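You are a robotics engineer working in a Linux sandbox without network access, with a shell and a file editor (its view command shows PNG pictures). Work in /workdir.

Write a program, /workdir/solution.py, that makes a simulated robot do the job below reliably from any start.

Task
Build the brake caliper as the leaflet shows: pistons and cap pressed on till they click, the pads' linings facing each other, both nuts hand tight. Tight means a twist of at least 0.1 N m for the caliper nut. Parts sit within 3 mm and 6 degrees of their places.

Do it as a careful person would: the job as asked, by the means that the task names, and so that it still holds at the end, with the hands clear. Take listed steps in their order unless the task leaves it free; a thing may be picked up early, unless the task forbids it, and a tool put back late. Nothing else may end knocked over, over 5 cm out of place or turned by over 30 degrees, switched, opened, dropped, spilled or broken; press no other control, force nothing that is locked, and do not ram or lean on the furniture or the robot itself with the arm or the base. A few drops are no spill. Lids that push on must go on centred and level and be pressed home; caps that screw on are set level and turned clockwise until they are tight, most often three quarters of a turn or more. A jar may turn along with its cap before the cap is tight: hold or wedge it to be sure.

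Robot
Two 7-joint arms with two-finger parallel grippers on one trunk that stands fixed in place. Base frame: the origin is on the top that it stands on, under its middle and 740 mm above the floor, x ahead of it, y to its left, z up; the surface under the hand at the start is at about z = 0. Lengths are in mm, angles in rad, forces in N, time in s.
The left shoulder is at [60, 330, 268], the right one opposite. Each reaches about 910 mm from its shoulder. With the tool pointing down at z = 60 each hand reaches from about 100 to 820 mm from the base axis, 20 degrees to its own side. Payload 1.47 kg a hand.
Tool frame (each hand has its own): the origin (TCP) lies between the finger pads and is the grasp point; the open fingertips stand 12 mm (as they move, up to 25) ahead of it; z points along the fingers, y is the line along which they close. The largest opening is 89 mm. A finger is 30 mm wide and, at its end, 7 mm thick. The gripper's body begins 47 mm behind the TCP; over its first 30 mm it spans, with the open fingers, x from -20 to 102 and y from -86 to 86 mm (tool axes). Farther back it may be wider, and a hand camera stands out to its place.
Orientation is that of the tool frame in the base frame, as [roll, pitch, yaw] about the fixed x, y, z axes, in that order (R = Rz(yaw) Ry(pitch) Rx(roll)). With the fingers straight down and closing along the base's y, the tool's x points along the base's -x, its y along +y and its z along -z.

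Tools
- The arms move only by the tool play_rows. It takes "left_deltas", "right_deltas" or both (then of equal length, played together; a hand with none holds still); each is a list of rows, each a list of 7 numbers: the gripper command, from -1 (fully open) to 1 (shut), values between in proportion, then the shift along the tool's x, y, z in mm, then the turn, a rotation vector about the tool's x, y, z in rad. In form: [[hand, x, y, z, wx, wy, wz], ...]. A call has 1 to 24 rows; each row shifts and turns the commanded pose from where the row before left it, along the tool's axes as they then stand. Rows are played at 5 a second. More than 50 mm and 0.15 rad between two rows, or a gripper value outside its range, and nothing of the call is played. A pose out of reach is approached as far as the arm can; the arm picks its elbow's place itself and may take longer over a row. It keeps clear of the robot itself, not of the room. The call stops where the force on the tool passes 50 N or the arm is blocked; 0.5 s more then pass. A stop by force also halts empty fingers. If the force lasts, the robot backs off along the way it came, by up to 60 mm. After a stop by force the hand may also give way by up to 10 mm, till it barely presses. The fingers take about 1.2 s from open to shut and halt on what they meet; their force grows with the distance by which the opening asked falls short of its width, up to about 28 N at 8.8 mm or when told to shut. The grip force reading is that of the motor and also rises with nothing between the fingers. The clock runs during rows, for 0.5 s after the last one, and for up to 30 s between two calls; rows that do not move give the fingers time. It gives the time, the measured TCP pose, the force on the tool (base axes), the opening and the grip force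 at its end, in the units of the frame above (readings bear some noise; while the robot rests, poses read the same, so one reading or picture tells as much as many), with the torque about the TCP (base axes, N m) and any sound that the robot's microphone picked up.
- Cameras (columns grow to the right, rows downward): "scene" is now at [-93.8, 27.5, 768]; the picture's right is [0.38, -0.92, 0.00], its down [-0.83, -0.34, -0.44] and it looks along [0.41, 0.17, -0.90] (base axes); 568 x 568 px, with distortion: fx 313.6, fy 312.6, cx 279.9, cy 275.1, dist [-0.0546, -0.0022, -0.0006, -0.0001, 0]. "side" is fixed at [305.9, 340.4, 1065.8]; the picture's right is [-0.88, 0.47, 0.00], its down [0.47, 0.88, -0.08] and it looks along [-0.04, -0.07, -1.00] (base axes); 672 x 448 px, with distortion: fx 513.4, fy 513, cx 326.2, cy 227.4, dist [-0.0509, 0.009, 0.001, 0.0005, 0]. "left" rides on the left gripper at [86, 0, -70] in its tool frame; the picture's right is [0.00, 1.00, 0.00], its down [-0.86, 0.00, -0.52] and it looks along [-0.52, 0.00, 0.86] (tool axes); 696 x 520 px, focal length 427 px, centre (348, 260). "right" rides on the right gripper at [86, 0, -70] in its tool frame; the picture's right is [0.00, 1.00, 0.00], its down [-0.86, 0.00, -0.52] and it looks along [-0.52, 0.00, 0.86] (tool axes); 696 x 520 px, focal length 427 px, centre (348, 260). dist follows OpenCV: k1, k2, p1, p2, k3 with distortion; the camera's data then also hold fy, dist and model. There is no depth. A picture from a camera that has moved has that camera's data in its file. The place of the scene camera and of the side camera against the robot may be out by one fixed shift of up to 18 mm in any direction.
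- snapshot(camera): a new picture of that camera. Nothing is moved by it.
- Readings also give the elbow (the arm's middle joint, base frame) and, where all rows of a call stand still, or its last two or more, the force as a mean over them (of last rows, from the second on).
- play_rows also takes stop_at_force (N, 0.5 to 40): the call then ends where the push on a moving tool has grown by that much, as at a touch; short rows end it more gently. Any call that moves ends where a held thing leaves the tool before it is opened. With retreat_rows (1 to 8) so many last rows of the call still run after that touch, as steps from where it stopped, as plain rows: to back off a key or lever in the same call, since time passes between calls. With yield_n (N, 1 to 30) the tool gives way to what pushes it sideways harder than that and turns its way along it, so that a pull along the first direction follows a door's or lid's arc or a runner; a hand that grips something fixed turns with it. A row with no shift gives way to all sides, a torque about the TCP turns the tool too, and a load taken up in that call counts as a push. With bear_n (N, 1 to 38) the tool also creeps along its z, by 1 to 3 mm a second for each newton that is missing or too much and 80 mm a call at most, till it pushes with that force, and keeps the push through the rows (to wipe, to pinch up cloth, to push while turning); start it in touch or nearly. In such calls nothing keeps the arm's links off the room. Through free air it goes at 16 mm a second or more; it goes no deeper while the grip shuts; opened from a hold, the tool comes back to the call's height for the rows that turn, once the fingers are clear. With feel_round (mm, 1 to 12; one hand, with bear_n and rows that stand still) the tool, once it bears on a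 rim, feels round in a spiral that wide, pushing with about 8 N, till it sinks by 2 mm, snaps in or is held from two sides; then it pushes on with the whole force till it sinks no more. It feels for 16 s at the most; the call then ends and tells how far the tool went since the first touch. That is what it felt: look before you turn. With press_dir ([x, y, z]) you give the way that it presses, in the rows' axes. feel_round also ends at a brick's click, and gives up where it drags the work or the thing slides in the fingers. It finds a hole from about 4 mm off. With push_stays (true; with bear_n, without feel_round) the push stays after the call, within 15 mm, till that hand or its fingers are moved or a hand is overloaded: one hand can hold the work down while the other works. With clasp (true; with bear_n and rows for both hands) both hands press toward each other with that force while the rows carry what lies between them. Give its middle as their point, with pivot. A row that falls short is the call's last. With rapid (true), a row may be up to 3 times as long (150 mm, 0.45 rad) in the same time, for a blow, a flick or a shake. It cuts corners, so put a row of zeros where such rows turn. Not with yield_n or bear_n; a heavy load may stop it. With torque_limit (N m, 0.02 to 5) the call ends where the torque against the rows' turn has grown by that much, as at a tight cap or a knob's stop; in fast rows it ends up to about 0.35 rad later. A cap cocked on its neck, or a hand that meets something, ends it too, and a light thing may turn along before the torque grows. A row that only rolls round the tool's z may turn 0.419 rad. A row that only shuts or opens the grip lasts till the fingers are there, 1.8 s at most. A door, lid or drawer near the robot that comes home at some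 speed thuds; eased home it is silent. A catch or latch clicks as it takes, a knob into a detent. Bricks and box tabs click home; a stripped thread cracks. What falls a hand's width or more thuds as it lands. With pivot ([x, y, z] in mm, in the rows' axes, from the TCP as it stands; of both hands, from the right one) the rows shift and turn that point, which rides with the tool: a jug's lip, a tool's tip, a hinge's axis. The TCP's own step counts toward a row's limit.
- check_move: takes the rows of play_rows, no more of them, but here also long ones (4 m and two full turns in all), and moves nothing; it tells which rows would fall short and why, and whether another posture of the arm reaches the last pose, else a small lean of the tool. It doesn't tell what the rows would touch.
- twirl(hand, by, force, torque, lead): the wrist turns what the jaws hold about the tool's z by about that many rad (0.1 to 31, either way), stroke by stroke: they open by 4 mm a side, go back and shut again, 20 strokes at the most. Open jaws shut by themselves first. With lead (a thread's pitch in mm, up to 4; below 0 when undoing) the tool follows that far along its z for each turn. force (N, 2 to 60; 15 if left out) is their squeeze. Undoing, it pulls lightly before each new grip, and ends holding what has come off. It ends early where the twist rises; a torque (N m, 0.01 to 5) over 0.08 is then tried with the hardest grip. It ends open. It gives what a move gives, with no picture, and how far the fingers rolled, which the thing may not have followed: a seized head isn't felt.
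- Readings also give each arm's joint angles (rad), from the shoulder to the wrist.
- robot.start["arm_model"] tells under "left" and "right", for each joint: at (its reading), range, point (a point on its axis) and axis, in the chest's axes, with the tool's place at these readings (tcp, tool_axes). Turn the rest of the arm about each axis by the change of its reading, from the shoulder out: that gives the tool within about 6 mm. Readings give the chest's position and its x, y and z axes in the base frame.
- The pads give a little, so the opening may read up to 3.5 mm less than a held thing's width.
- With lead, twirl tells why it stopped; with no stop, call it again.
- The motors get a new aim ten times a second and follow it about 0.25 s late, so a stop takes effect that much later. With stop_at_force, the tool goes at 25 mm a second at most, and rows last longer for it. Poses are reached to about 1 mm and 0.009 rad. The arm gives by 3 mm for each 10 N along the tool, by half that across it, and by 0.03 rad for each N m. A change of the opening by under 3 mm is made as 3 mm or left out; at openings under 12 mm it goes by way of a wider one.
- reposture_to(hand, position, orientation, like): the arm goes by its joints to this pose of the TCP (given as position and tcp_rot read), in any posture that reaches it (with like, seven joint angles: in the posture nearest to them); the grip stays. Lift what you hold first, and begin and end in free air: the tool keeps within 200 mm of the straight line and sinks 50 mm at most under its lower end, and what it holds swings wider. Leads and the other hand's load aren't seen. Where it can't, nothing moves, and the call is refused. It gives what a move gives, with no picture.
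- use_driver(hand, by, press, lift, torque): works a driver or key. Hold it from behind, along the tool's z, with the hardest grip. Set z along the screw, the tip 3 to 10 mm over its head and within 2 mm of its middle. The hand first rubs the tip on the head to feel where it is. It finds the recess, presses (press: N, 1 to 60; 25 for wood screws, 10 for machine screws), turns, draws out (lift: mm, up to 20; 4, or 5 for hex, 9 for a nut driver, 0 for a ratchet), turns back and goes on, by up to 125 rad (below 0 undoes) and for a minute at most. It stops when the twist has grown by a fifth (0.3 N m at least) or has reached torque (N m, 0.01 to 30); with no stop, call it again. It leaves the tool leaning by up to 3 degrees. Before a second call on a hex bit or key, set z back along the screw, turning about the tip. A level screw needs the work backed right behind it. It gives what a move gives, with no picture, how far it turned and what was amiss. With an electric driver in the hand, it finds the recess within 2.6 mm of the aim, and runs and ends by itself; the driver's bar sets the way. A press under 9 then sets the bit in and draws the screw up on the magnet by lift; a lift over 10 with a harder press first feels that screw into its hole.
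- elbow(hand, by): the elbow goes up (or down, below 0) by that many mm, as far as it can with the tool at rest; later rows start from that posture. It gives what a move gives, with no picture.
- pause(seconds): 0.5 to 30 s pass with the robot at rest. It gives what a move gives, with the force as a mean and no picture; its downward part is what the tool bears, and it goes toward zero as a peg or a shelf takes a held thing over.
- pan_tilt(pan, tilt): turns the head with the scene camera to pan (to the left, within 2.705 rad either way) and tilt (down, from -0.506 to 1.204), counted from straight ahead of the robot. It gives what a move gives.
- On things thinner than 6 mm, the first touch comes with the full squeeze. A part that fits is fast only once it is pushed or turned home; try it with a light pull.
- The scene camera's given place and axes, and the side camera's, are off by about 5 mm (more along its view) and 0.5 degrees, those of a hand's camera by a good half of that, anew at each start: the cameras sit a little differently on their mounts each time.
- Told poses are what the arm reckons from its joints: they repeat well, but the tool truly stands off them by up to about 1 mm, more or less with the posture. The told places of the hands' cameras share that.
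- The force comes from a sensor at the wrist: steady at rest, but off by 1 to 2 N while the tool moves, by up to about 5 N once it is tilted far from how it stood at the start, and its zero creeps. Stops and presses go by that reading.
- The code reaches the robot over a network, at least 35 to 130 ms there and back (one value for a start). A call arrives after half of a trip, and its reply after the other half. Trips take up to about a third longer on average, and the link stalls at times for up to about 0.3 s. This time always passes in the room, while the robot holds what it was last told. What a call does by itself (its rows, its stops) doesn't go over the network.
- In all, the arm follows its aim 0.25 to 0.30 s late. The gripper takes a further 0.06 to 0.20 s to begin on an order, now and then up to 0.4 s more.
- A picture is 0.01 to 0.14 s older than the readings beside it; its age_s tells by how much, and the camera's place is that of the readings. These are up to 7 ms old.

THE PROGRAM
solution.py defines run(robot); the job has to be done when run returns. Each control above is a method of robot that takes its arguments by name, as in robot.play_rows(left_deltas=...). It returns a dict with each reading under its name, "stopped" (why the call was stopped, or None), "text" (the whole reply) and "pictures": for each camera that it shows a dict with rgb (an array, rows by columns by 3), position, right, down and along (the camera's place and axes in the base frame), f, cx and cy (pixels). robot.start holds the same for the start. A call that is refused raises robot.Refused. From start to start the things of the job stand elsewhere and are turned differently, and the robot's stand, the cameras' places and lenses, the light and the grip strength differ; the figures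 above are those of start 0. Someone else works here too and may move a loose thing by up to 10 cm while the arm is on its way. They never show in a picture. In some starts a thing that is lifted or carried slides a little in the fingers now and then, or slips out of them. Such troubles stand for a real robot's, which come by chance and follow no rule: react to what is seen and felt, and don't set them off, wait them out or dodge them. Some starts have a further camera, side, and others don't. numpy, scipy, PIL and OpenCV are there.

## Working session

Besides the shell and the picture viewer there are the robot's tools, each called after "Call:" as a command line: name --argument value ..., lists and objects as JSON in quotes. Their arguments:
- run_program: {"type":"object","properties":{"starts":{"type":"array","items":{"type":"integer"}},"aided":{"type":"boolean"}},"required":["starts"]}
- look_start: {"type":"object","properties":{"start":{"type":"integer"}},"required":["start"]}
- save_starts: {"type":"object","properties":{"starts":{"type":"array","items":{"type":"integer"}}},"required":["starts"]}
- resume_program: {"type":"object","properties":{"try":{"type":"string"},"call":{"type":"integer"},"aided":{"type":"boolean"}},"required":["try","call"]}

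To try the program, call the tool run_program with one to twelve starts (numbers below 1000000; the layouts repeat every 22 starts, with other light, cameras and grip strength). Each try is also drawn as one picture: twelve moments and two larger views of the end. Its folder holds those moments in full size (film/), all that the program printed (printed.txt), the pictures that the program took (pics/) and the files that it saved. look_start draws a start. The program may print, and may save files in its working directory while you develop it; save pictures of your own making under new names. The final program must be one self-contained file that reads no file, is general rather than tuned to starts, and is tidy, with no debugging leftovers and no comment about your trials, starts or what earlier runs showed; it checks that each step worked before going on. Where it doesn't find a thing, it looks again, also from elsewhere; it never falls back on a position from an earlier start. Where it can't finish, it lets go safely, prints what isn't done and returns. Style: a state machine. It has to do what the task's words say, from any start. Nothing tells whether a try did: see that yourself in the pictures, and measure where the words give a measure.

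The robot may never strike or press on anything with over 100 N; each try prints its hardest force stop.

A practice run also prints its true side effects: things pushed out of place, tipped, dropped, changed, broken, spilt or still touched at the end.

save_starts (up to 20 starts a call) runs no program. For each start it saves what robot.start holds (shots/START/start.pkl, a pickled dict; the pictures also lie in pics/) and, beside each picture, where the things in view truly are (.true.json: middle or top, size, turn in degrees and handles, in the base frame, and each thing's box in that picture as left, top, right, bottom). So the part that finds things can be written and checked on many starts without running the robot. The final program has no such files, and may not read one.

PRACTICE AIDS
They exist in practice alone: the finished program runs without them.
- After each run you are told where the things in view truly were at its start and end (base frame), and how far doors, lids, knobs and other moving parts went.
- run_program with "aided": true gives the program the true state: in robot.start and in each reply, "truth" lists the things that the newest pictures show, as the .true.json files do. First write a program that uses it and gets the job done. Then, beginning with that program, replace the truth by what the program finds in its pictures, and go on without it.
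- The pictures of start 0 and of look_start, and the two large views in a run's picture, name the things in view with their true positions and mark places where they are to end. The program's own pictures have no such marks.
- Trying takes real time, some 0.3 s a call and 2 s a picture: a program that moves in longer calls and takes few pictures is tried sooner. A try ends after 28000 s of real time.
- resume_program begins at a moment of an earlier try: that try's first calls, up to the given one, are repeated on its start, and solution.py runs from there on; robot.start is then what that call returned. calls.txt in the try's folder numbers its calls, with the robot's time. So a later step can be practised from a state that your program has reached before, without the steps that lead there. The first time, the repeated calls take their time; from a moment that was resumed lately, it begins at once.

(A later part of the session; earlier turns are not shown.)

View /workdir/v/fin_a.png

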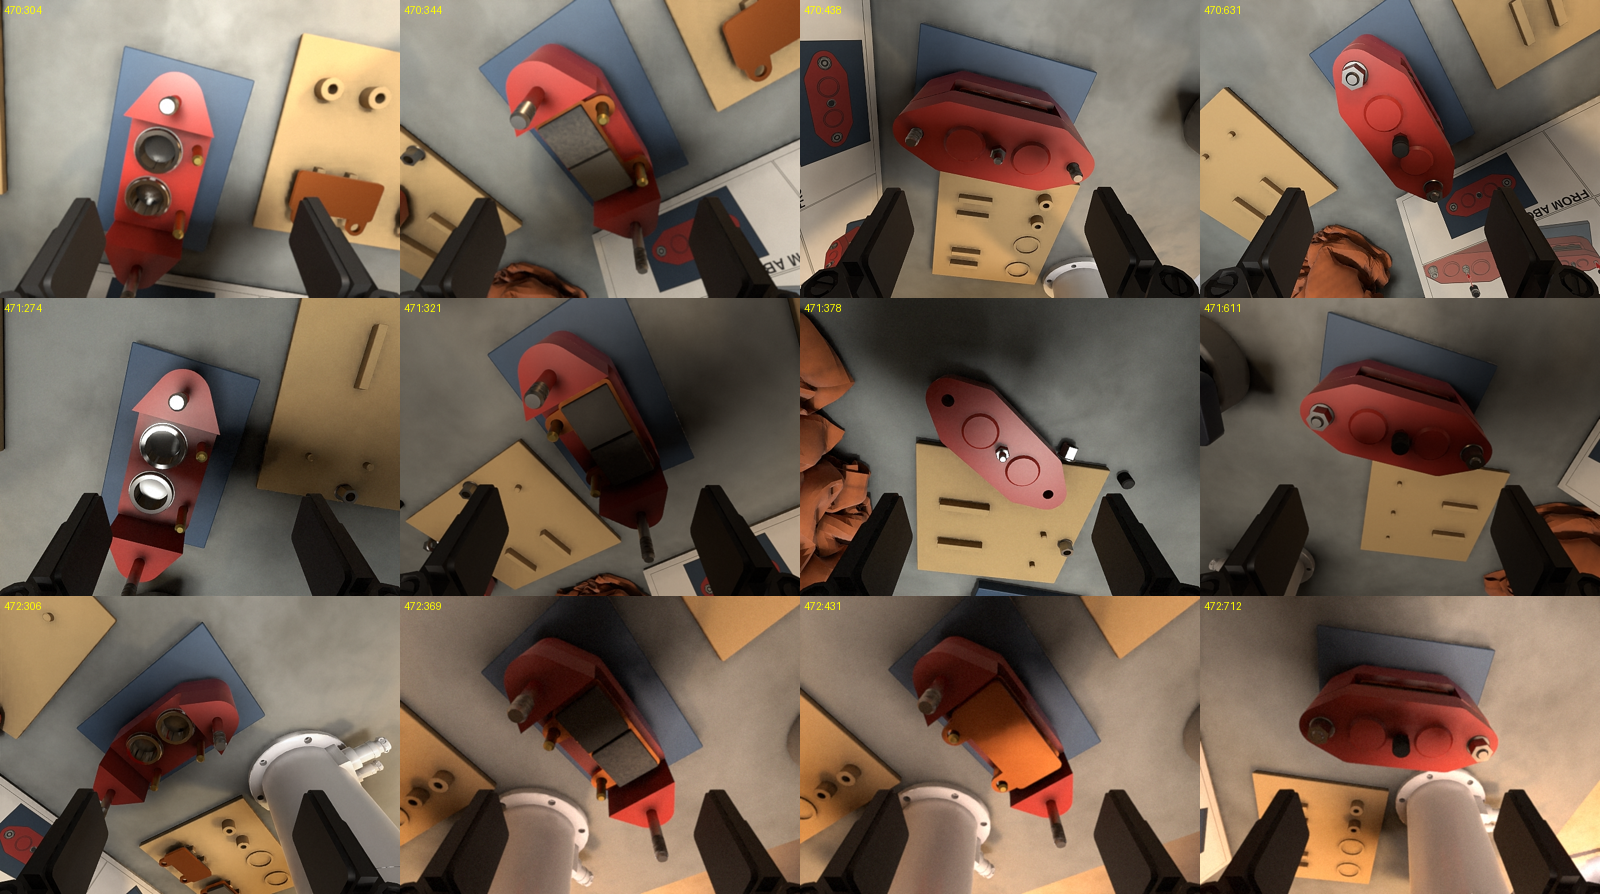

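View /workdir/v/fin_b.png

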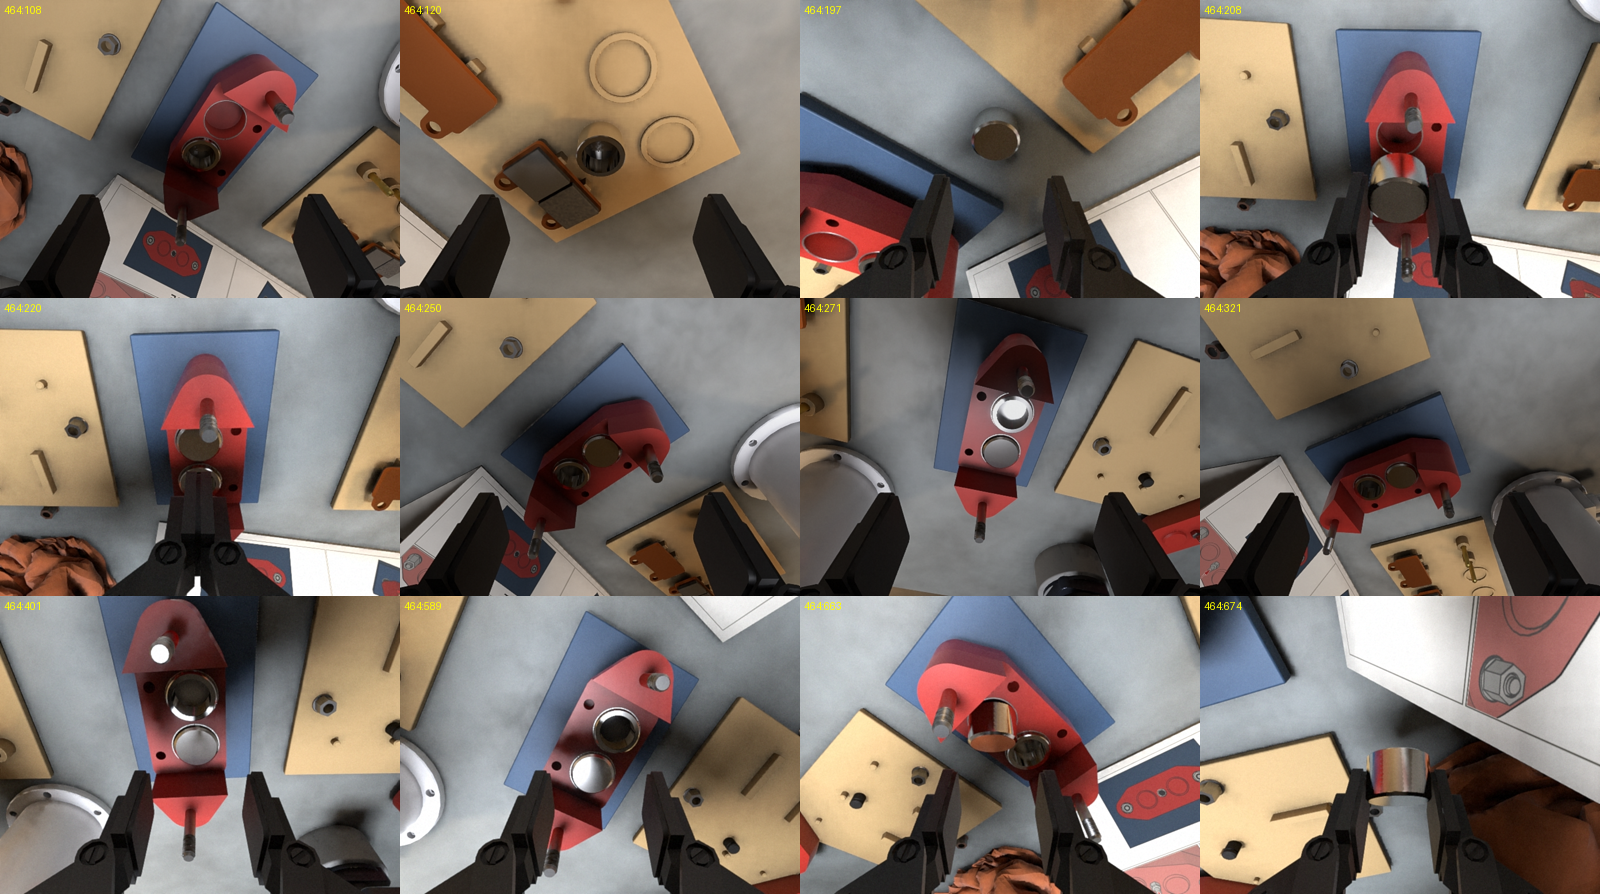

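```bash
cd /workdir; python3 - <<'E'
from PIL import Image, ImageDraw
import glob
def mont(rows,out,w=400):
    h=int(w*520/696); m=Image.new('RGB',(w*max(len(r[1]) for r in rows),h*len(rows)))
    for j,(s,ns) in enumerate(rows):
        for i,n in enumerate(ns):
            f=[g for g in glob.glob(f'runs/055_start{s}/pics/{n:03d}_*.png')][0]
            im=Image.open(f).convert('RGB').resize((w,h)); ImageDraw.Draw(im).text((4,4),f'{s}:{n}',fill='yellow'); m.paste(im,(i*w,j*h))
    m.save(out)
mont([(464,(177,182,694)),(464,(774,849,852))],'v/fin_c.png',520)
E
sed -n 1,171p dev/src/h_find.py; cat dev/src/f_camera.py; cat runs/055_start464/pics/177_left.json; cat dev/common.py | head -60
```

```text
# --------------------------------------------------------------------------- finding things

TABLE = np.array([(70, -540), (500, 620)], float)
SURE, DOUBTFUL = 0.58, 0.45
MOUNTS = np.array([(60, 330), (60, -330), (0, 0)])
FINE = (4, 2.5, 1.5)


def around(thing, reach=None):
    """The area within some reach of a thing's centre; by default that which it may cover."""
    return thing.centre[:2] + np.array([[-1], [1]]) * (reach or thing.shape.radius)


def slack_of(kind, height):
    return [10, 10, height, kind.wobble, kind.wobble, 0.2]


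def along_sight(view, shape, pose, rise):
    """The pose raised without changing its place in the view."""
    sight = view.eye - apply(pose, shape.centre)
    return shift(*sight * rise / sight[2]) @ pose


def spun(shape, pose, axis):
    """The pose after half a turn about an axis through the shape's centre."""
    centre = apply(pose, shape.centre)
    return shift(*centre) @ turn(PI * axis) @ shift(*-centre) @ pose


def colour_share(view, thing, others):
    """What share of the thing's image has its colour. A pin that stands among other things mirrors theirs."""
    if thing.kind is PIN and abs(thing.pose[2, 2]) > 0.7 and others:
        return 1.0
    rim = cv2.convexHull(np.float32(drawn_edges(view, thing.shape, thing.pose, others)[1]))[:, 0]
    middle = (rim.min(0) + rim.max(0)) / 2
    inner, outer = (sample(view.smooth, np.vstack([middle + (rim - middle) * size for size in sizes]))
                    for sizes in ((0.25, 0.5, 0.75), (1.7, 2.2)))
    from_below = {LOWER_PAD: UPPER_PAD, UPPER_PAD: LOWER_PAD} if (view.eye - thing.centre) @ thing.pose[:3, 2] < 0 else {}
    return from_below.get(thing.kind, thing.kind).colour(inner, outer).mean()


def rated(views, kind, pose, others=()):
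    """The thing at that pose, with a score for how much the views look like it."""
    thing = Thing(kind, pose)
    scores, shares = np.array([likeness(view, kind.shape, pose, others) for view in views]).T
    if shares.max() > 0:
        scores *= [0.4 + 0.6 * colour_share(view, thing, others) if share else 0 for view, share in zip(views, shares)]
        if kind is PISTON and abs(pose[2, 2]) < 0.5:
            # A lying piston mirrors the table, so its outline is faint; the streaks along its side make up for that.
            scores += [0.35 * (likeness(view, PISTON_STREAKS, pose, others)[0] - 0.3) for view in views]
        thing.score = float(np.average(scores, weights=shares) * np.sqrt(shares.max()))
    return thing


def is_free(things, view, kind, point):
    """Whether a thing of the kind could lie at the point and be seen there."""
    if norm(MOUNTS - point[:2]).min() < 70:
        return False
    sight = point + unit(view.eye - point) * np.r_[0, Shape.RAY_STEPS][:, None]
    for thing in things:
        if thing.kind is PAD_BOARD and kind is not PARTS_BOARD:
            taken = norm(apply(inverse(thing.pose), point)[:2] - SOCKETS).min() < 13
        else:
            taken = thing.kind is not PARTS_BOARD and min(thing.distance(sight).min(), norm(thing.centre - point) - 10) < 3
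        if taken:
            return False
    return True


def sightings(view, kind, ways, room, things, area, level):
    """Rough poses at which a view may show a thing of the kind that is none of the known things, the best first.

    With a `level` it is looked for at that height at least, and also on top of the known things.
    """
    shape = kind.shape
    seen = view.on_plane(np.array([(0, 0), (1, 0), (0, 0.7), (1, 0.7), (0.5, 1)]) * view.size, 0)[:, :2]
    low, high = np.maximum(seen.min(0), area[0]), np.minimum(seen.max(0), area[1])
    if (high <= low).any():
        return []
    plan = view.from_above(low - 2 * shape.radius, high + 2 * shape.radius,
                           min(view.scale_at([*(low + high) / 2, 0]), 30 / shape.radius, 2.0))
    for thing in things:
        if thing.kind not in (PAD_BOARD, PARTS_BOARD, LEAFLET):
            for layer in thing.shape.layers:
                corners = apply(thing.pose, layer.corners)
                if not level or thing.kind is kind or corners[:, 2].max() > level + 20:
                    plan.blank(corners)
    height = max(apply(way, shape.corners)[:, 2].max() for way in [*ways, *kind.upright])
    tiles = np.ceil((high - low) / (0.35 * view.eye[2] * max(1.5 if level else 1, shape.radius / height))).astype(int)
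    found = []
    for tile in np.ndindex(*tiles):
        place = low + (high - low) * np.add(tile, 0.5) / tiles
        poses = [shift(*place, max(level, room.floor(kind, place))) @ way for way in ways]
        found += search(plan, shape, poses, 0.55 * ((high - low) / tiles).max())[:12]
    found.sort(key=lambda entry: -entry[0])
    return (pose for _, pose in found if is_free(things, view, kind, apply(pose, shape.centre)))


def recognised(view, kind, ways, room, things, area=TABLE, places=3, level=0):
    """The likeliest sightings in a view, fitted and rated."""
    groups = {}
    for pose in sightings(view, kind, ways, room, things, area, level):
        place = next((key for key in groups if norm(key - pose[:3, 3]) < kind.shape.radius), tuple(pose[:3, 3]))
        if place in groups or len(groups) < places:
            groups.setdefault(place, []).append(pose)
    found = []
    for pose in (pose for group in groups.values() for pose in group[:7 if kind.name == BODY.name else 3]):
        rise = max(level, room.floor(kind, apply(pose, kind.shape.centre))) - apply(pose, kind.shape.corners)[:, 2].min()
        pose = along_sight(view, kind.shape, pose, rise)
        reach = max(4.0, kind.shape.radius * view.scale_at(apply(pose, kind.shape.centre)) / 14)
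        for start in (pose, spun(kind.shape, pose, Z)):
            fitted = fit([view], kind.shape, start, slack_of(kind, 4 if kind is HALF else 0.1), (reach, 0.7 * reach, *FINE[1:]))
            found.append(rated([view], kind, fitted))
    return sorted(found, key=lambda thing: -thing.score)


def distinct(things):
    """The things without those that take the place of an earlier one."""
    kept = []
    for thing in things:
        if all(norm(thing.centre - other.centre) > 1.4 * thing.shape.radius for other in kept):
            kept.append(thing)
    return kept


def pinned_down(views, kind, poses, others=()):
    """The best that can be made of some rough poses with views from different sides."""
    found = []
    for view, pose in poses:
        heights = [along_sight(view, kind.shape, pose, rise) for rise in np.arange(-12, 12.5, 1.5)]
        pose = max(heights, key=lambda option: sum(likeness(v, kind.shape, option, others)[0] for v in views))
        found.append(rated(views, kind, fit(views, kind.shape, pose, slack_of(kind, 3), (6, *FINE), others), others))
    return max(found, key=lambda thing: thing.score, default=None)


def ends_told_apart(views, cap):
    """A lying cap, turned end for end if need be: a dark groove runs round it near its closed end."""
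    def brightness(view, pose):
        facing = CAP_GROOVE[0, :, :2] @ unit(apply(inverse(pose), view.eye)[:2]) > 4
        return sample(view.smooth, view.project(apply(pose, CAP_GROOVE[:, facing]))).mean((1, 2)).min()

    poses = [cap.pose, spun(cap.shape, cap.pose, cap.pose[:3, 0])]
    return replace(cap, pose=min(poses, key=lambda pose: np.prod([brightness(view, pose) for view in views])))


def seen_closely(views, part, room, others, may_have_tumbled):
    """The part as two close views show it, at or near the place where it is thought to be."""
    def matches(ways):
        return [(view, thing.pose) for view, level in itertools.product(views, {0, foot * (foot > 11 and may_have_tumbled)})
                for thing in recognised(view, kind, ways, room, others, around(part, 25), 2, level)[:3]]

    def merit(thing):
        mark, side = MARKS.get(kind, (None, 0))
        if side * thing.pose[2, 2] < 0.7:
            return thing.score
        return thing.score + (0.3 if np.mean([likeness(view, mark, thing.pose, others)[0] for view in views]) > 0.4 else -0.1)

    kind, foot = part.kind, apply(part.pose, part.shape.corners)[:, 2].min()
    guesses = [(part.pose, 5)] + [(shift(z=14) @ part.pose, 12)] * may_have_tumbled
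    poses = [(view, search(view, kind.shape, [pose], reach, others)[0][1]) for view in views for pose, reach in guesses]
    poses += matches(kind.upright + kind.fallen) + (matches(kind.tumbled) if may_have_tumbled else [])
    found = [pinned_down(views, kind, [pose], others) for pose in poses]
    for thing, body in itertools.product(found, room.all(BODY)):
        if kind is PISTON and thing.pose[2, 2] < 0.7 and body.holds_place_of(thing):
            thing.score = 0.0  # It is only an empty bore.
    best = max(found, key=merit)
    return ends_told_apart(views, best) if kind is CAP and abs(best.pose[2, 2]) < 0.5 else best




# --------------------------------------------------------------------------- the hand cameras

NOMINAL_MOUNT = shift(86, 0, -70) @ turn(-0.5433 * Y) @ turn(PI / 2 * Z)
FINGERTIP_POSE = frame(np.array([Z, X, Y]).T)


def fingertip_shape():
    """The tips of the open fingers, with only those edges that the camera sees against the background."""
    layers = []
    for side in SIDES:
        layers += [Layer(rectangle(-26, 10.97, -14.6, 14.6, 2.94), *sorted((44.4 * side, 46.4 * side)), edges="tb"),
                   Layer(rectangle(-27, 12.27, -16, 16, 4.2), *sorted((46.4 * side, 51.2 * side)))]
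    shape = Shape(layers, 1.0)
    mirrored_eye = 2 * shape.points - apply(inverse(FINGERTIP_POSE), NOMINAL_MOUNT[:3, 3])
    near_tip = shape.points[:, 0] > np.where(np.abs(shape.points[:, 2]) > 48, 0, -22)
    shape.keep(near_tip & ~shape.hides(shape.points, mirrored_eye))
    return shape


def camera_mount(picture):
    """Where a hand camera truly sits in the tool frame, told by where it sees the open fingers."""
    view, tips = View(picture, NOMINAL_MOUNT), fingertip_shape()
    axes = NOMINAL_MOUNT[:3, :3]
    slides = {depth: slide(view, tips, shift(*axes[:, 2] * depth) @ FINGERTIP_POSE, 45, outline_only=True)
              for depth in range(-16, 17)}
    depth = max(slides, key=lambda key: slides[key][0])
    pose = shift(*axes @ [*slides[depth][1] / view.scale_at(5 * Z + axes[:, 2] * depth), depth]) @ FINGERTIP_POSE
    pose = fit([view], tips, pose, [4, 4, 4, 0.01, 0.01, 0.01], outline_only=True)
    return FINGERTIP_POSE @ inverse(pose) @ NOMINAL_MOUNT


def finger_corners(gap):
    """Corners, in the tool frame, of convex pieces that cover the fingers."""
    half, tip = gap / 2, finger_length(gap)
    blade = [(15.2, -0.5, 0.8), (16.6, 1.5, -0.5), (16.6, 7.5, -0.5), (15.2, -0.5, 42), (16.6, 8, 42), (9, 20, 22)]
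    links = [(9, 20, 22), (12, -1, 40), (14, 42, 48), (20, -half, 85), (20, 50, 85)]
    return [np.array([(x * edge, side * (half + out), tip - back) for x, out, back in piece for edge in SIDES])
            for piece in (blade, links) for side in SIDES]


def grasp_seen(view, shape, grasp, others):
    """The pose of a held part in the tool frame; it may have slid or swivelled between the jaws.

    Only a wide part also shows by its size how far it is from the camera.
    """
    def merit(pose):
        return likeness(view, shape, pose, others)[0] - norm(difference(pose, grasp) * [0.05, 0, 0.008, 0, 0.4, 0])

    def fitted(pose, slack=0.15):
        return fit([view], shape, pose, [slack, 0.15, 1.5, 0.01, 0.04, 0.02], others=others)

    starts = [nudged(grasp, np.array([x, 0, z, 0, pitch, 0]))
              for x, z, pitch in itertools.product((0, -3, 3), np.arange(-9, 14, 1.5), (0, -0.12, 0.12))]
    best = max(map(fitted, [grasp, *sorted(starts, key=merit)[-8:]]), key=merit)
    return fitted(best, 1.5) if np.ptp(shape.corners[:, 1]) > 30 else best


def pin_grasp_seen(view, grasp, down, others):
    """The pose of a held pin in the tool frame; it is too slim to show a swivel, but may have slid downward."""
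    def merit(pose):
        return likeness(view, PIN_SHAPE, pose, others)[0] - 0.01 * norm(difference(pose, grasp)[:3])

    def fitted(pose):
        return fit([view], PIN_SHAPE, pose, [0.7, 0.15, 0.7, 0.01, 0.002, 0.02], others=others)

    starts = [shift(*down * depth) @ grasp for depth in np.arange(-9, 14, 1.5)]
    return max(map(fitted, [grasp, *sorted(starts, key=merit)[-4:]]), key=merit)
{"position": [207.7, 282.9, 174.7], "right": [-0.1118, 0.9937, -0.0021], "down": [0.965, 0.1091, 0.2386], "along": [0.2372, 0.0247, -0.9712], "f": 427.0, "cx": 348.0, "cy": 260.0, "age_s": 0.031}import glob,os,sys,pickle
D=os.path.dirname(os.path.abspath(__file__)); sys.path.insert(0,D)
for _f in sorted(glob.glob(D+'/src/*.py')): exec(compile(open(_f).read(),_f,'exec'))
from mont import mont
np.set_printoptions(precision=2,suppress=True,linewidth=200)
def camT(c): return frame(Rotation.from_matrix(np.array([c['right'],c['down'],c['along']]).T).as_matrix(),c['position'])
def tcpT(o,h): return frame(Rotation.from_euler('xyz',o[h+'_tcp_rot']).as_matrix(),o[h+'_position'])
_a=np.arcsin(.517)
M0=frame(np.array([[0,1,0],[-np.cos(_a),0,-np.sin(_a)],[-np.sin(_a),0,np.cos(_a)]]).T,[86,0,-70])
def overlay(view,items,size=400,pad=10,flip=True,gamma=1,oo=False,box=None):
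    px=[drawn_edges(view,s,p,outline_only=oo)[1] for s,p in items]; al=np.vstack(px)
    lo,hi=(al.min(0)-pad,al.max(0)+pad) if box is None else (np.array(box[:2]),np.array(box[2:])); k=size/(hi-lo).max()
    A=np.float32([[k,0,-lo[0]*k],[0,k,-lo[1]*k]])
    im=cv2.warpAffine(np.ascontiguousarray(view.rgb[:,:,::-1]),A,tuple(np.ceil((hi-lo)*k).astype(int)),flags=cv2.INTER_CUBIC)
    if gamma!=1: im=(255*(im/255.)**gamma).astype(np.uint8)
    for i,p in enumerate(px):
        for q in (p-lo)*k: cv2.circle(im,tuple(np.round(q*16).astype(int)),10,[(0,255,0),(255,255,0),(255,0,255)][i%3],-1,cv2.LINE_AA,4)
    return np.ascontiguousarray(im[::-1,::-1]) if flip else im
import re as _re
def _parts():
    s=open(D+'/src/g_arm.py').read(); s=s[s.index('    def spare('):]; s=s[:s.index('\n\n')]
    s=s.replace('return np.min([','return np.array([').replace('], axis=0)',']).T').replace('def spare','def parts')
    exec('if 1:\n'+s,globals()); Arm.parts=parts
_parts()
class FakeRobot:
    def __init__(s,n): s.start=pickle.load(open(f'/workdir/shots/{n}/start.pkl','rb'))
def load_views(run):
    run=rundir(run); out=[]
    for name in sorted(glob.glob(run+'/views*.pkl')):
      with open(name,'rb') as f:
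        while True:
            try: out.append(pickle.load(f))
            except EOFError: break
    return out
def mkview(d):
    v=View(dict(d,rgb=cv2.imdecode(d['png'],1)),d['pose']); v.d=d
    for finger in finger_corners(d['gap']): cv2.fillConvexPoly(v.blind,cv2.convexHull(v.project(apply(d['tool'],finger)).round().astype(np.int32)),1)
    return v
def show(run,ids,cols=3,scale=.6,crop=None,gamma=1,out='/workdir/v/a.png'):
    V=load_views(run); ims=[]
    for i in ids:
        im=cv2.imdecode(V[i]['png'],1)[::-1,::-1,::-1]
        if crop: im=im[crop[1]:crop[3],crop[0]:crop[2]]
        im=(255*(im/255.)**gamma).astype(np.uint8)
        ims.append(cv2.resize(im,None,fx=scale,fy=scale,interpolation=cv2.INTER_AREA if scale<1 else cv2.INTER_CUBIC))
    mont(ims,cols,out,list(ids))

def rundir(run):
    if isinstance(run,str): return run
    if isinstance(run,tuple): return f'/workdir/runs/{run[0]:03d}_start{run[1]}'
    return glob.glob(f'/workdir/runs/{int(run):03d}_*')[0]
KINDS={k.name:k for k in (BODY,HALF,LOWER_PAD,UPPER_PAD,PISTON,PIN,NUT,CAP,PAD_BOARD,PARTS_BOARD,LEAFLET)}
def things_of(d):
    return [Thing(KINDS[n],d['tool']@d['grasp'] if held else p) for n,p,held in d['things'] if n in KINDS]
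def held_of(d):
    return next((Thing(KINDS[n],d['tool']@d['grasp']) for n,p,held in d['things'] if held),None)
def body_of(d): return next(t for t in things_of(d) if t.kind is BODY)
import json
def scene_of(run,k=1):
    f=sorted(glob.glob(rundir(run)+'/pics/*scene.png'),key=lambda s:int(os.path.basename(s).split('_')[0]))[k]
```

View /workdir/v/fin_c.png

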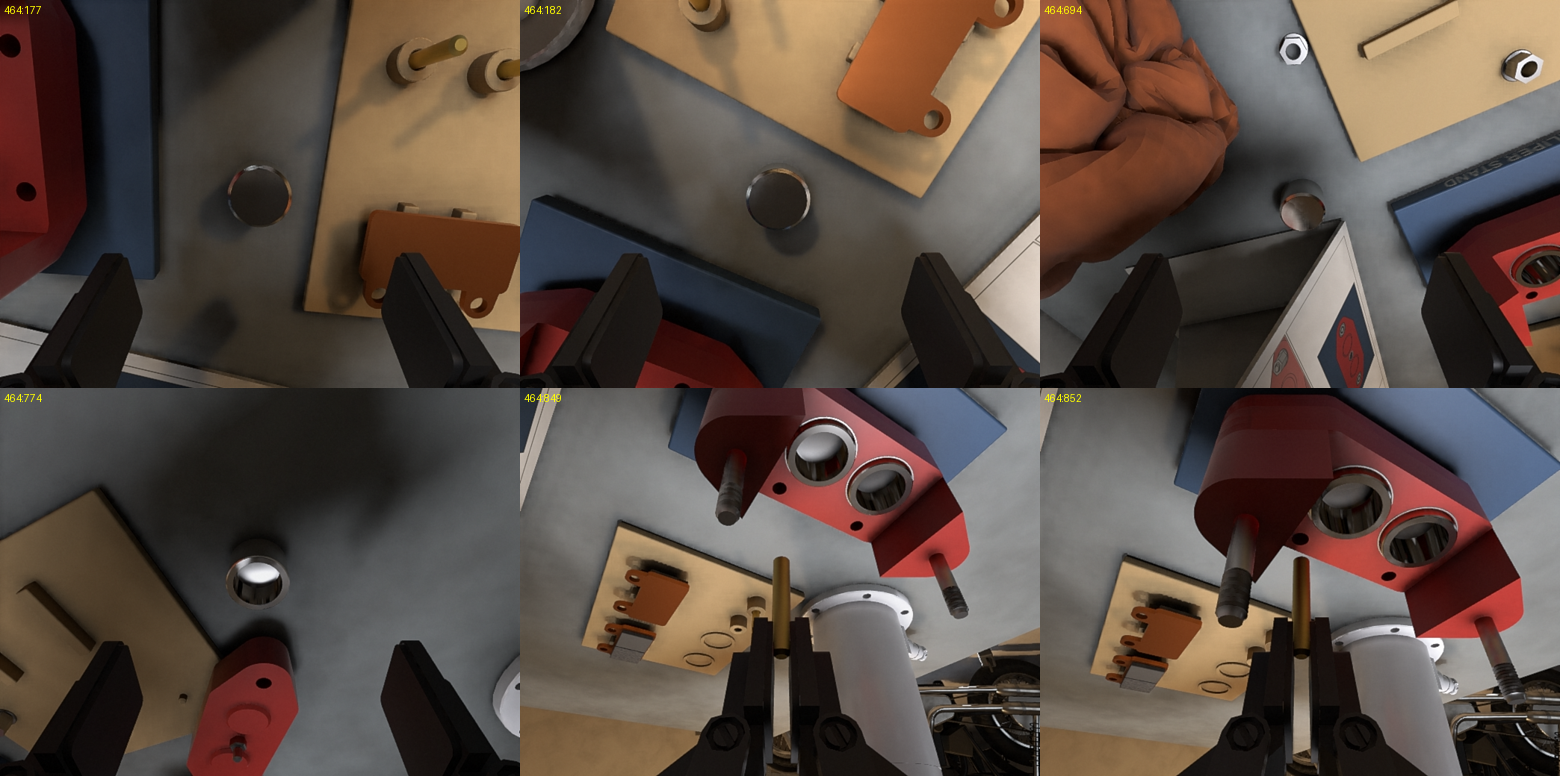

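```bash
cd /workdir; cat dev/src/c_vision.py; cat dev/dbg.py | head -70; ls runs/*/picks.pkl | wc -l
```

```text
# --------------------------------------------------------------------------- pictures

class View:
    """A picture with its camera; `blind` marks the pixels that are left out."""

    def __init__(self, picture, pose):
        self.picture, self.rgb, self.pose = picture, picture["rgb"], pose
        self.focal = np.array([picture["f"], picture.get("fy", picture["f"])])
        self.middle = np.array([picture["cx"], picture["cy"]]) - 0.5
        self.warp = picture.get("dist", (0, 0))[:2]
        self.size = np.array(self.rgb.shape[1::-1])
        self.blind = np.zeros(self.rgb.shape[:2], np.uint8)
        self.smooth = cv2.GaussianBlur(self.rgb.astype(np.float32), (0, 0), 0.7)
        self._directions = None

    @property
    def eye(self):
        return self.pose[:3, 3]

    def project(self, points):
        local = (points - self.eye) @ self.pose[:3, :3]
        flat = local[..., :2] / np.maximum(local[..., 2:], 1.0)
        square = np.minimum((flat ** 2).sum(-1, keepdims=True), 3.0)
        return flat * (1 + self.warp[0] * square + self.warp[1] * square ** 2) * self.focal + self.middle

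    def on_plane(self, pixels, z):
        seen = flat = (np.asarray(pixels, float) - self.middle) / self.focal
        for _ in range(5):
            square = (flat ** 2).sum(-1, keepdims=True)
            flat = seen / (1 + self.warp[0] * square + self.warp[1] * square ** 2)
        rays = flat @ self.pose[:3, :2].T + self.pose[:3, 2]
        return self.eye + rays * (z - self.eye[2]) / np.minimum(rays[..., 2:], -0.05)

    def shows(self, pixels, border=3):
        inside = ((pixels > border) & (pixels < self.size - 1 - border)).all(-1)
        index = np.clip(pixels, 0, self.size - 1).astype(int)
        return inside & (self.blind[index[..., 1], index[..., 0]] == 0)

    def blank(self, points):
        """Leaves out the part of the picture that the points span."""
        pixels = np.clip(self.project(points), -3000, 3000).round().astype(np.int32)
        cv2.fillConvexPoly(self.blind, cv2.convexHull(pixels), 1)

    def scale_at(self, point):
        """Pixels to the millimetre."""
        return self.focal[0] / max((point - self.eye) @ self.pose[:3, 2], 1.0)

    def from_above(self, low, high, scale):
        """The table between two corners as this camera would see it if it were turned to look straight down."""
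        x, y = np.meshgrid(np.arange(low[0], high[0], 1 / scale), np.arange(high[1], low[1], -1 / scale))
        pixels = self.project(np.dstack([x, y, 0 * x]))
        blur = max(0.35 * self.scale_at([x.mean(), y.mean(), 0]) / scale, 0.1)
        picture = {"rgb": sample(cv2.GaussianBlur(self.rgb, (0, 0), blur), pixels), "f": scale * self.eye[2],
                   "cx": (self.eye[0] - low[0]) * scale + 0.5, "cy": (high[1] - self.eye[1]) * scale + 0.5}
        view = View(picture, shift(*self.eye) @ turn(PI * X))
        view.blind[~self.shows(pixels)] = 1
        return view

    @property
    def directions(self):
        """For each pixel the doubled angle of its edge's normal as a complex number, 0 where it is flat."""
        if self._directions is None:
            tone = np.log(self.smooth + 25)
            gx, gy = (cv2.Sobel(tone, cv2.CV_32F, dx, 1 - dx, scale=1 / 8) for dx in (1, 0))
            power = (gx * gx + gy * gy).sum(2)
            floor = max(8 * np.median(power), 3e-4)
            self._directions = ((gx * gx - gy * gy).sum(2) + 2j * (gx * gy).sum(2)) / (power + floor)
            self._directions[self.blind > 0] = 0
        return self._directions


def sample(image, pixels):
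    grid = np.asarray(pixels, np.float32).reshape(len(pixels), -1, 2)
    values = cv2.remap(image, grid, None, cv2.INTER_LINEAR, borderMode=cv2.BORDER_REPLICATE)
    return values.reshape(*np.shape(pixels)[:-1], -1)


def drawn_edges(view, shape, pose, others=(), outline_only=False):
    """The edge samples of a shape that a view should show: indices, pixels and normals in the picture."""
    index = shape.visible(apply(inverse(pose), view.eye), outline_only)
    for other in others:
        index = index[~other.hides(apply(pose, shape.points[index]), view.eye)]
    pixels = view.project(apply(pose, shape.points[index]))
    along = view.project(apply(pose, shape.points[index] + shape.tangents[index])) - pixels
    kept = norm(along) > 0.12 * view.scale_at(apply(pose, shape.centre))
    return index[kept], pixels[kept], unit(along[kept]) @ [[0, 1], [-1, 0]]


def measured_edges(view, shape, pose, reach, others=(), outline_only=False):
    """Follows each drawn edge sample up to `reach` pixels to the edge in the picture.

    Gives the samples' points, the pixels found, the normals and how clear each edge is (0 to 1).
    """
    index, pixels, normals = drawn_edges(view, shape, pose, others, outline_only)
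    kept = view.shows(pixels)
    index, pixels, normals = index[kept], pixels[kept], normals[kept]
    if len(index) == 0:
        return np.zeros((0, 3)), pixels, normals, np.zeros(0)
    offsets = np.arange(-np.ceil(reach) - 2, np.ceil(reach) + 2.1, 0.5)
    line = pixels[:, None] + normals[:, None] * offsets[:, None]
    sideways = (normals @ [[0, 1], [-1, 0]])[:, None]
    profile = np.mean([sample(view.smooth, line + sideways * k) for k in (-1, 0, 1)], axis=0)
    profile /= profile.mean(1, keepdims=True) + 25
    step = norm(profile[:, 4:-2] - profile[:, 2:-4])
    ridge = (profile[:, 3:-3] - np.maximum(profile[:, :-6], profile[:, 6:]))[..., 1:].sum(2)
    strength = np.where(shape.is_line[index, None], ridge, step)
    before, here, after = strength[:, :-2], strength[:, 1:-1], strength[:, 2:]
    offsets = offsets[4:-4]
    clarity = np.maximum(here, 0) / (np.maximum(here, 0) + 0.06) * ((here >= before) & (here > after))
    best = np.arange(len(index)), (clarity * np.exp(-0.7 * (offsets / reach) ** 2)).argmax(1)
    fine = 0.25 * (after[best] - before[best]) / np.maximum(2 * here[best] - before[best] - after[best], 1e-6)
    found = pixels + normals * (offsets[best[1]] + np.clip(fine, -0.25, 0.25))[:, None]
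    return shape.points[index], found, normals, clarity[best]


def fit(views, shape, pose, slack, reaches=(6, 4, 2.5, 1.5), others=(), outline_only=False):
    """Moves a pose till the shape's edges lie on those in the views.

    `slack` tells how far each of the six coordinates may be out.
    """
    start, stiffness = pose, 1 / np.square(slack)
    for reach in reaches:
        edges = [measured_edges(view, shape, pose, reach, others, outline_only) for view in views]
        for _ in range(4):
            matrix, pull = np.diag(stiffness), -stiffness * difference(pose, start)
            for view, (points, found, normals, clarity) in zip(views, edges):
                world = apply(pose, points)
                pixels = view.project(world)
                miss = ((found - pixels) * normals).sum(1)
                slope = np.stack([((view.project(world + 0.1 * axis) - pixels) * normals).sum(1) * 10
                                  for axis in (X, Y, Z)], 1)
                jacobian = np.c_[slope, np.cross(world - pose[:3, 3], slope)]
                weight = clarity ** 2 / (1 + (miss / (0.4 * reach)) ** 2) ** 2
                matrix += (jacobian.T * weight) @ jacobian
                pull += (jacobian.T * weight) @ miss
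            pose = nudged(pose, np.linalg.solve(matrix, pull))
    return pose


def balanced(normals):
    """Weights under which no single direction of edges outvotes the others."""
    sectors = (np.angle((normals @ [1, 1j]) ** 2) % (2 * PI) * 3 / PI).astype(int)
    weights = 1 / (np.bincount(sectors)[sectors] + 0.08 * len(normals))
    return weights / weights.sum()


def likeness(view, shape, pose, others=(), outline_only=False):
    """How well the picture's edges run along the shape's (1 at best), and what share of them is in view."""
    _, pixels, normals = drawn_edges(view, shape, pose, others, outline_only)
    kept = view.shows(pixels)
    if kept.sum() < 8:
        return 0.0, 0.0
    pixels, normals = pixels[kept], normals[kept]
    near = np.round(pixels[:, None] + normals[:, None] * np.array([[-0.8], [0], [0.8]])).astype(int)
    expected = (normals @ [1, -1j]) ** 2
    agreement = (view.directions[near[..., 1], near[..., 0]] * expected[:, None]).real.max(1)
    return float(agreement @ balanced(normals)), kept.mean()


def slide(view, shape, pose, radius, others=(), outline_only=False):
    """Slides the shape's drawn edges up to `radius` pixels over the picture: the best score and its shift."""
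    _, pixels, normals = drawn_edges(view, shape, pose, others, outline_only)
    if len(pixels) < 8:
        return 0.0, np.zeros(2)
    radius = int(radius)
    pixels = np.round(np.clip(pixels, -view.size, 2 * view.size)).astype(int)
    low, high = pixels.min(0), pixels.max(0) + 1
    pattern = np.zeros((high - low)[::-1], np.complex64)
    np.add.at(pattern, (pixels[:, 1] - low[1], pixels[:, 0] - low[0]), (normals @ [1, 1j]) ** 2 * balanced(normals))
    planes = [a.view(np.float32).reshape(*a.shape, 2) for a in (view.directions, pattern)]
    cut = np.float32([[1, 0, radius - low[0]], [0, 1, radius - low[1]]])
    window = cv2.warpAffine(planes[0], cut, tuple(high - low + 2 * radius), flags=cv2.INTER_NEAREST)
    _, score, _, where = cv2.minMaxLoc(cv2.matchTemplate(window, planes[1], cv2.TM_CCORR))
    return score, np.array(where, float) - radius


def search(view, shape, poses, radius, others=()):
    """Slides each pose up to `radius` mm level with the table: (score, pose) pairs, the best first."""
    results = []
    for pose in poses:
        centre = apply(pose, shape.points.mean(0))
        score, offset = slide(view, shape, pose, radius * view.scale_at(centre), others)
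        results.append((score, shift(*(view.on_plane(view.project(centre) + offset, centre[2]) - centre)) @ pose))
    return sorted(results, key=lambda result: -result[0])


# ---- development hooks
import pickle, time
_LOG = open('log.txt', 'w'); _RIG = []; _SHOTS = []
def log(*a):
    with np.printoptions(precision=2, suppress=True, linewidth=220):
        print(f"{_RIG[-1].reading['time_s']:.0f}" if _RIG else '', *[round(float(v), 2) if isinstance(v, (float, np.floating)) else v for v in a], file=_LOG, flush=True)
def P(pose): return np.r_[pose[:3, 3], np.degrees(rotvec(pose))]
def DP(a, b): return difference(a, b) * [1, 1, 1, 57.3, 57.3, 57.3]
_init = Rig.__init__
def _rig_init(self, robot):
    _init(self, robot); _RIG.append(self)
Rig.__init__ = _rig_init
_CALLS = open('trace.txt', 'w'); _call = Rig.call
def _rig_call(self, control, **k):
    r = _call(self, control, **k)
    h = k.get('hand') or ('left' if 'left_deltas' in k else 'right')
    o = {a: b for a, b in k.items() if 'deltas' not in a and a not in ('like', 'orientation', 'hand', 'position')}
    print(r['time_s'], control, h, o, r[h + '_position'], 'F', r[h + '_force'], 'M', r[h + '_moment'], 'gap', r[h + '_finger_gap'], r[h + '_grip_force'], (r['stopped'] or '').split(';')[0].replace('the force on the tool changed by as much as was asked', 'TOUCH'), r[h + '_joint angles'] if 'block' in (r['stopped'] or '') else '',
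          {a: b for a, b in r.items() if not a.startswith(('left', 'right', 'chest', 'head', 'stop')) and a not in ('text', 'pictures', 'truth', 'time_s', 'stopped')} or '', file=_CALLS, flush=True)
    return r
Rig.call = _rig_call
_look = Arm.look
def _arm_look(self):
    v = _look(self); v.number = len(_SHOTS); _SHOTS.append(1)
    with open(f'views{v.number // 50:02d}.pkl', 'ab') as f:
        pickle.dump(dict(png=cv2.imencode('.png', v.rgb)[1], f=v.focal[0], cx=v.middle[0] + .5, cy=v.middle[1] + .5, pose=v.pose, tool=self.pose, gap=self.gap, arm=self.name, t=self.rig.reading['time_s'],
                         things=[(getattr(getattr(t, 'kind', None), 'name', '?'), t.pose, t is self.load) for t in self.room.things], grasp=self.grasp), f)
    print(f'v{v.number}', end=' ', file=_LOG)
    return v
Arm.look = _arm_look
import traceback
_TN = {'piston': 'brake piston', 'pin': 'pad pin', 'pad with its lining up': 'brake pad', 'pad with its lining down': 'brake pad', 'outer half': 'outer caliper half', 'nut': 'caliper nut', 'cap': 'bleed nipple cap'}
def truth(job):
    T = job.rig.reading.get('truth') or []
    b = [t for t in T if t['name'] == 'caliper body']
    if not b or not job.part: return
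    B = shift(*b[0]['centre'][:2]) @ turn(Z * np.radians(b[0]['yaw']))
    log('   TRUE body', b[0]['centre'][:2], b[0]['yaw'], *[(apply(inverse(B), t['centre']).round(1).tolist(), t['tilt']) for t in T if t['name'] == _TN[job.part.kind.name] and norm(apply(inverse(B), t['centre'])[:2]) < 75])
def _wrap(cls, name, after, before=lambda *a: None):
    f = getattr(cls, name) if cls else globals()[name]
    def g(*a, **k):
        pre = before(*a); t = time.process_time()
        try: r = f(*a, **k)
        except Exception as e:
            before is globals().get('_dump') or log('!!', name, repr(e)); raise
        after(r, pre, time.process_time() - t, *a); return r
    g.__name__ = name
    if cls: setattr(cls, name, g)
    else: globals()[name] = g
def _state(r, p, t, j, n):
    x = ()
    if n == 'inspect': x = (j.part.centre, 'tilt', np.degrees(np.arccos(min(1, j.part.pose[2, 2]))), 'score', j.part.score)
    if n == 'pick' and j.plan: x = (j.plan.arm.name, P(j.plan.grasp)[:3], 'lean', np.degrees(lean_of(j.plan.arm.pose)), 'gap', j.plan.arm.gap, j.plan.arm.read('grip_force'), 'q6', j.plan.arm.posture[5], '' if j.plan.layover is None else ('LAYOVER', j.plan.layover[:3, 3], np.degrees(np.arccos(min(1, j.plan.layover[2, 2]))).round()))
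    if n == 'survey': x = [f"{t.kind.name[-6:]}{t.centre.round().astype(int).tolist()}{t.score:.2f}" for t in j.room.things]
    if n in ('press', 'screw'): x = (j.step.fast,)
    if n == 'insert': x = ('q6', j.plan.arm.posture[5])
    log('==', n, p, f'cpu{t:.0f}', *x)
    if n == 'check': truth(j)
if 'Job' in globals():
    for _n in ('survey', 'inspect', 'pick', 'hand_over', 'set_down', 'insert', 'press', 'screw', 'check', 'recover', 'finish'):
        _wrap(Job, _n, lambda r, p, t, j, n=_n: _state(r, p, t, j, n), lambda j: j.step.kind.name[-9:] if j.step else '')
    _wrap(Job, 'refit_body', lambda r, p, t, j, v, *a: log('   body', DP(j.body.pose, p), 'z', j.body.pose[2, 3], rated(v, BODY, j.body.pose, j.fitted).score, rated(v, BODY, j.body.pose @ turn(PI * Z), j.fitted).score if a else ''), lambda j, *a: j.body.pose.copy())
    _wrap(Job, 'release', lambda *a: None, lambda j, arm, play: arm.load and log('   release', DP(arm.pose @ arm.grasp, j.part.pose), 'F', arm.read('force')))
    _wrap(None, 'grasp_seen', lambda r, p, t, v, s, g, o: log('   grasp', DP(r, g), likeness(v, s, r, o)[0], 'SLID' if norm(DP(r, g) * [1, 1, 1, .3, .3, .3]) > 2 else ''))
    _wrap(None, 'pin_grasp_seen', lambda r, p, t, v, g, d, o: log('   grasp', DP(r, g), likeness(v, PIN_SHAPE, r, o)[0], 'SLID' if norm(DP(r, g) * [1, 1, 1, .3, .3, .3]) > 2 else ''))
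    _wrap(None, 'pinned_down', lambda r, p, t, v, k, poses, *a: log('   pinned', k.name[-9:], r.centre - apply(poses[0][1], k.shape.centre), 'tilt', np.degrees(angle_between(r.pose[:3, 2], poses[0][1][:3, 2])), r.score))
    _wrap(Arm, 'level_route_to', lambda r, p, t, *a: r or log('   NOT LEVEL', t))
    _wrap(Job, 'rummage', lambda r, p, t, j, *a: log('   rummage cpu', t, j.room.things[-1].centre, j.room.things[-1].pose[2, 2], j.room.things[-1].score))
74
```

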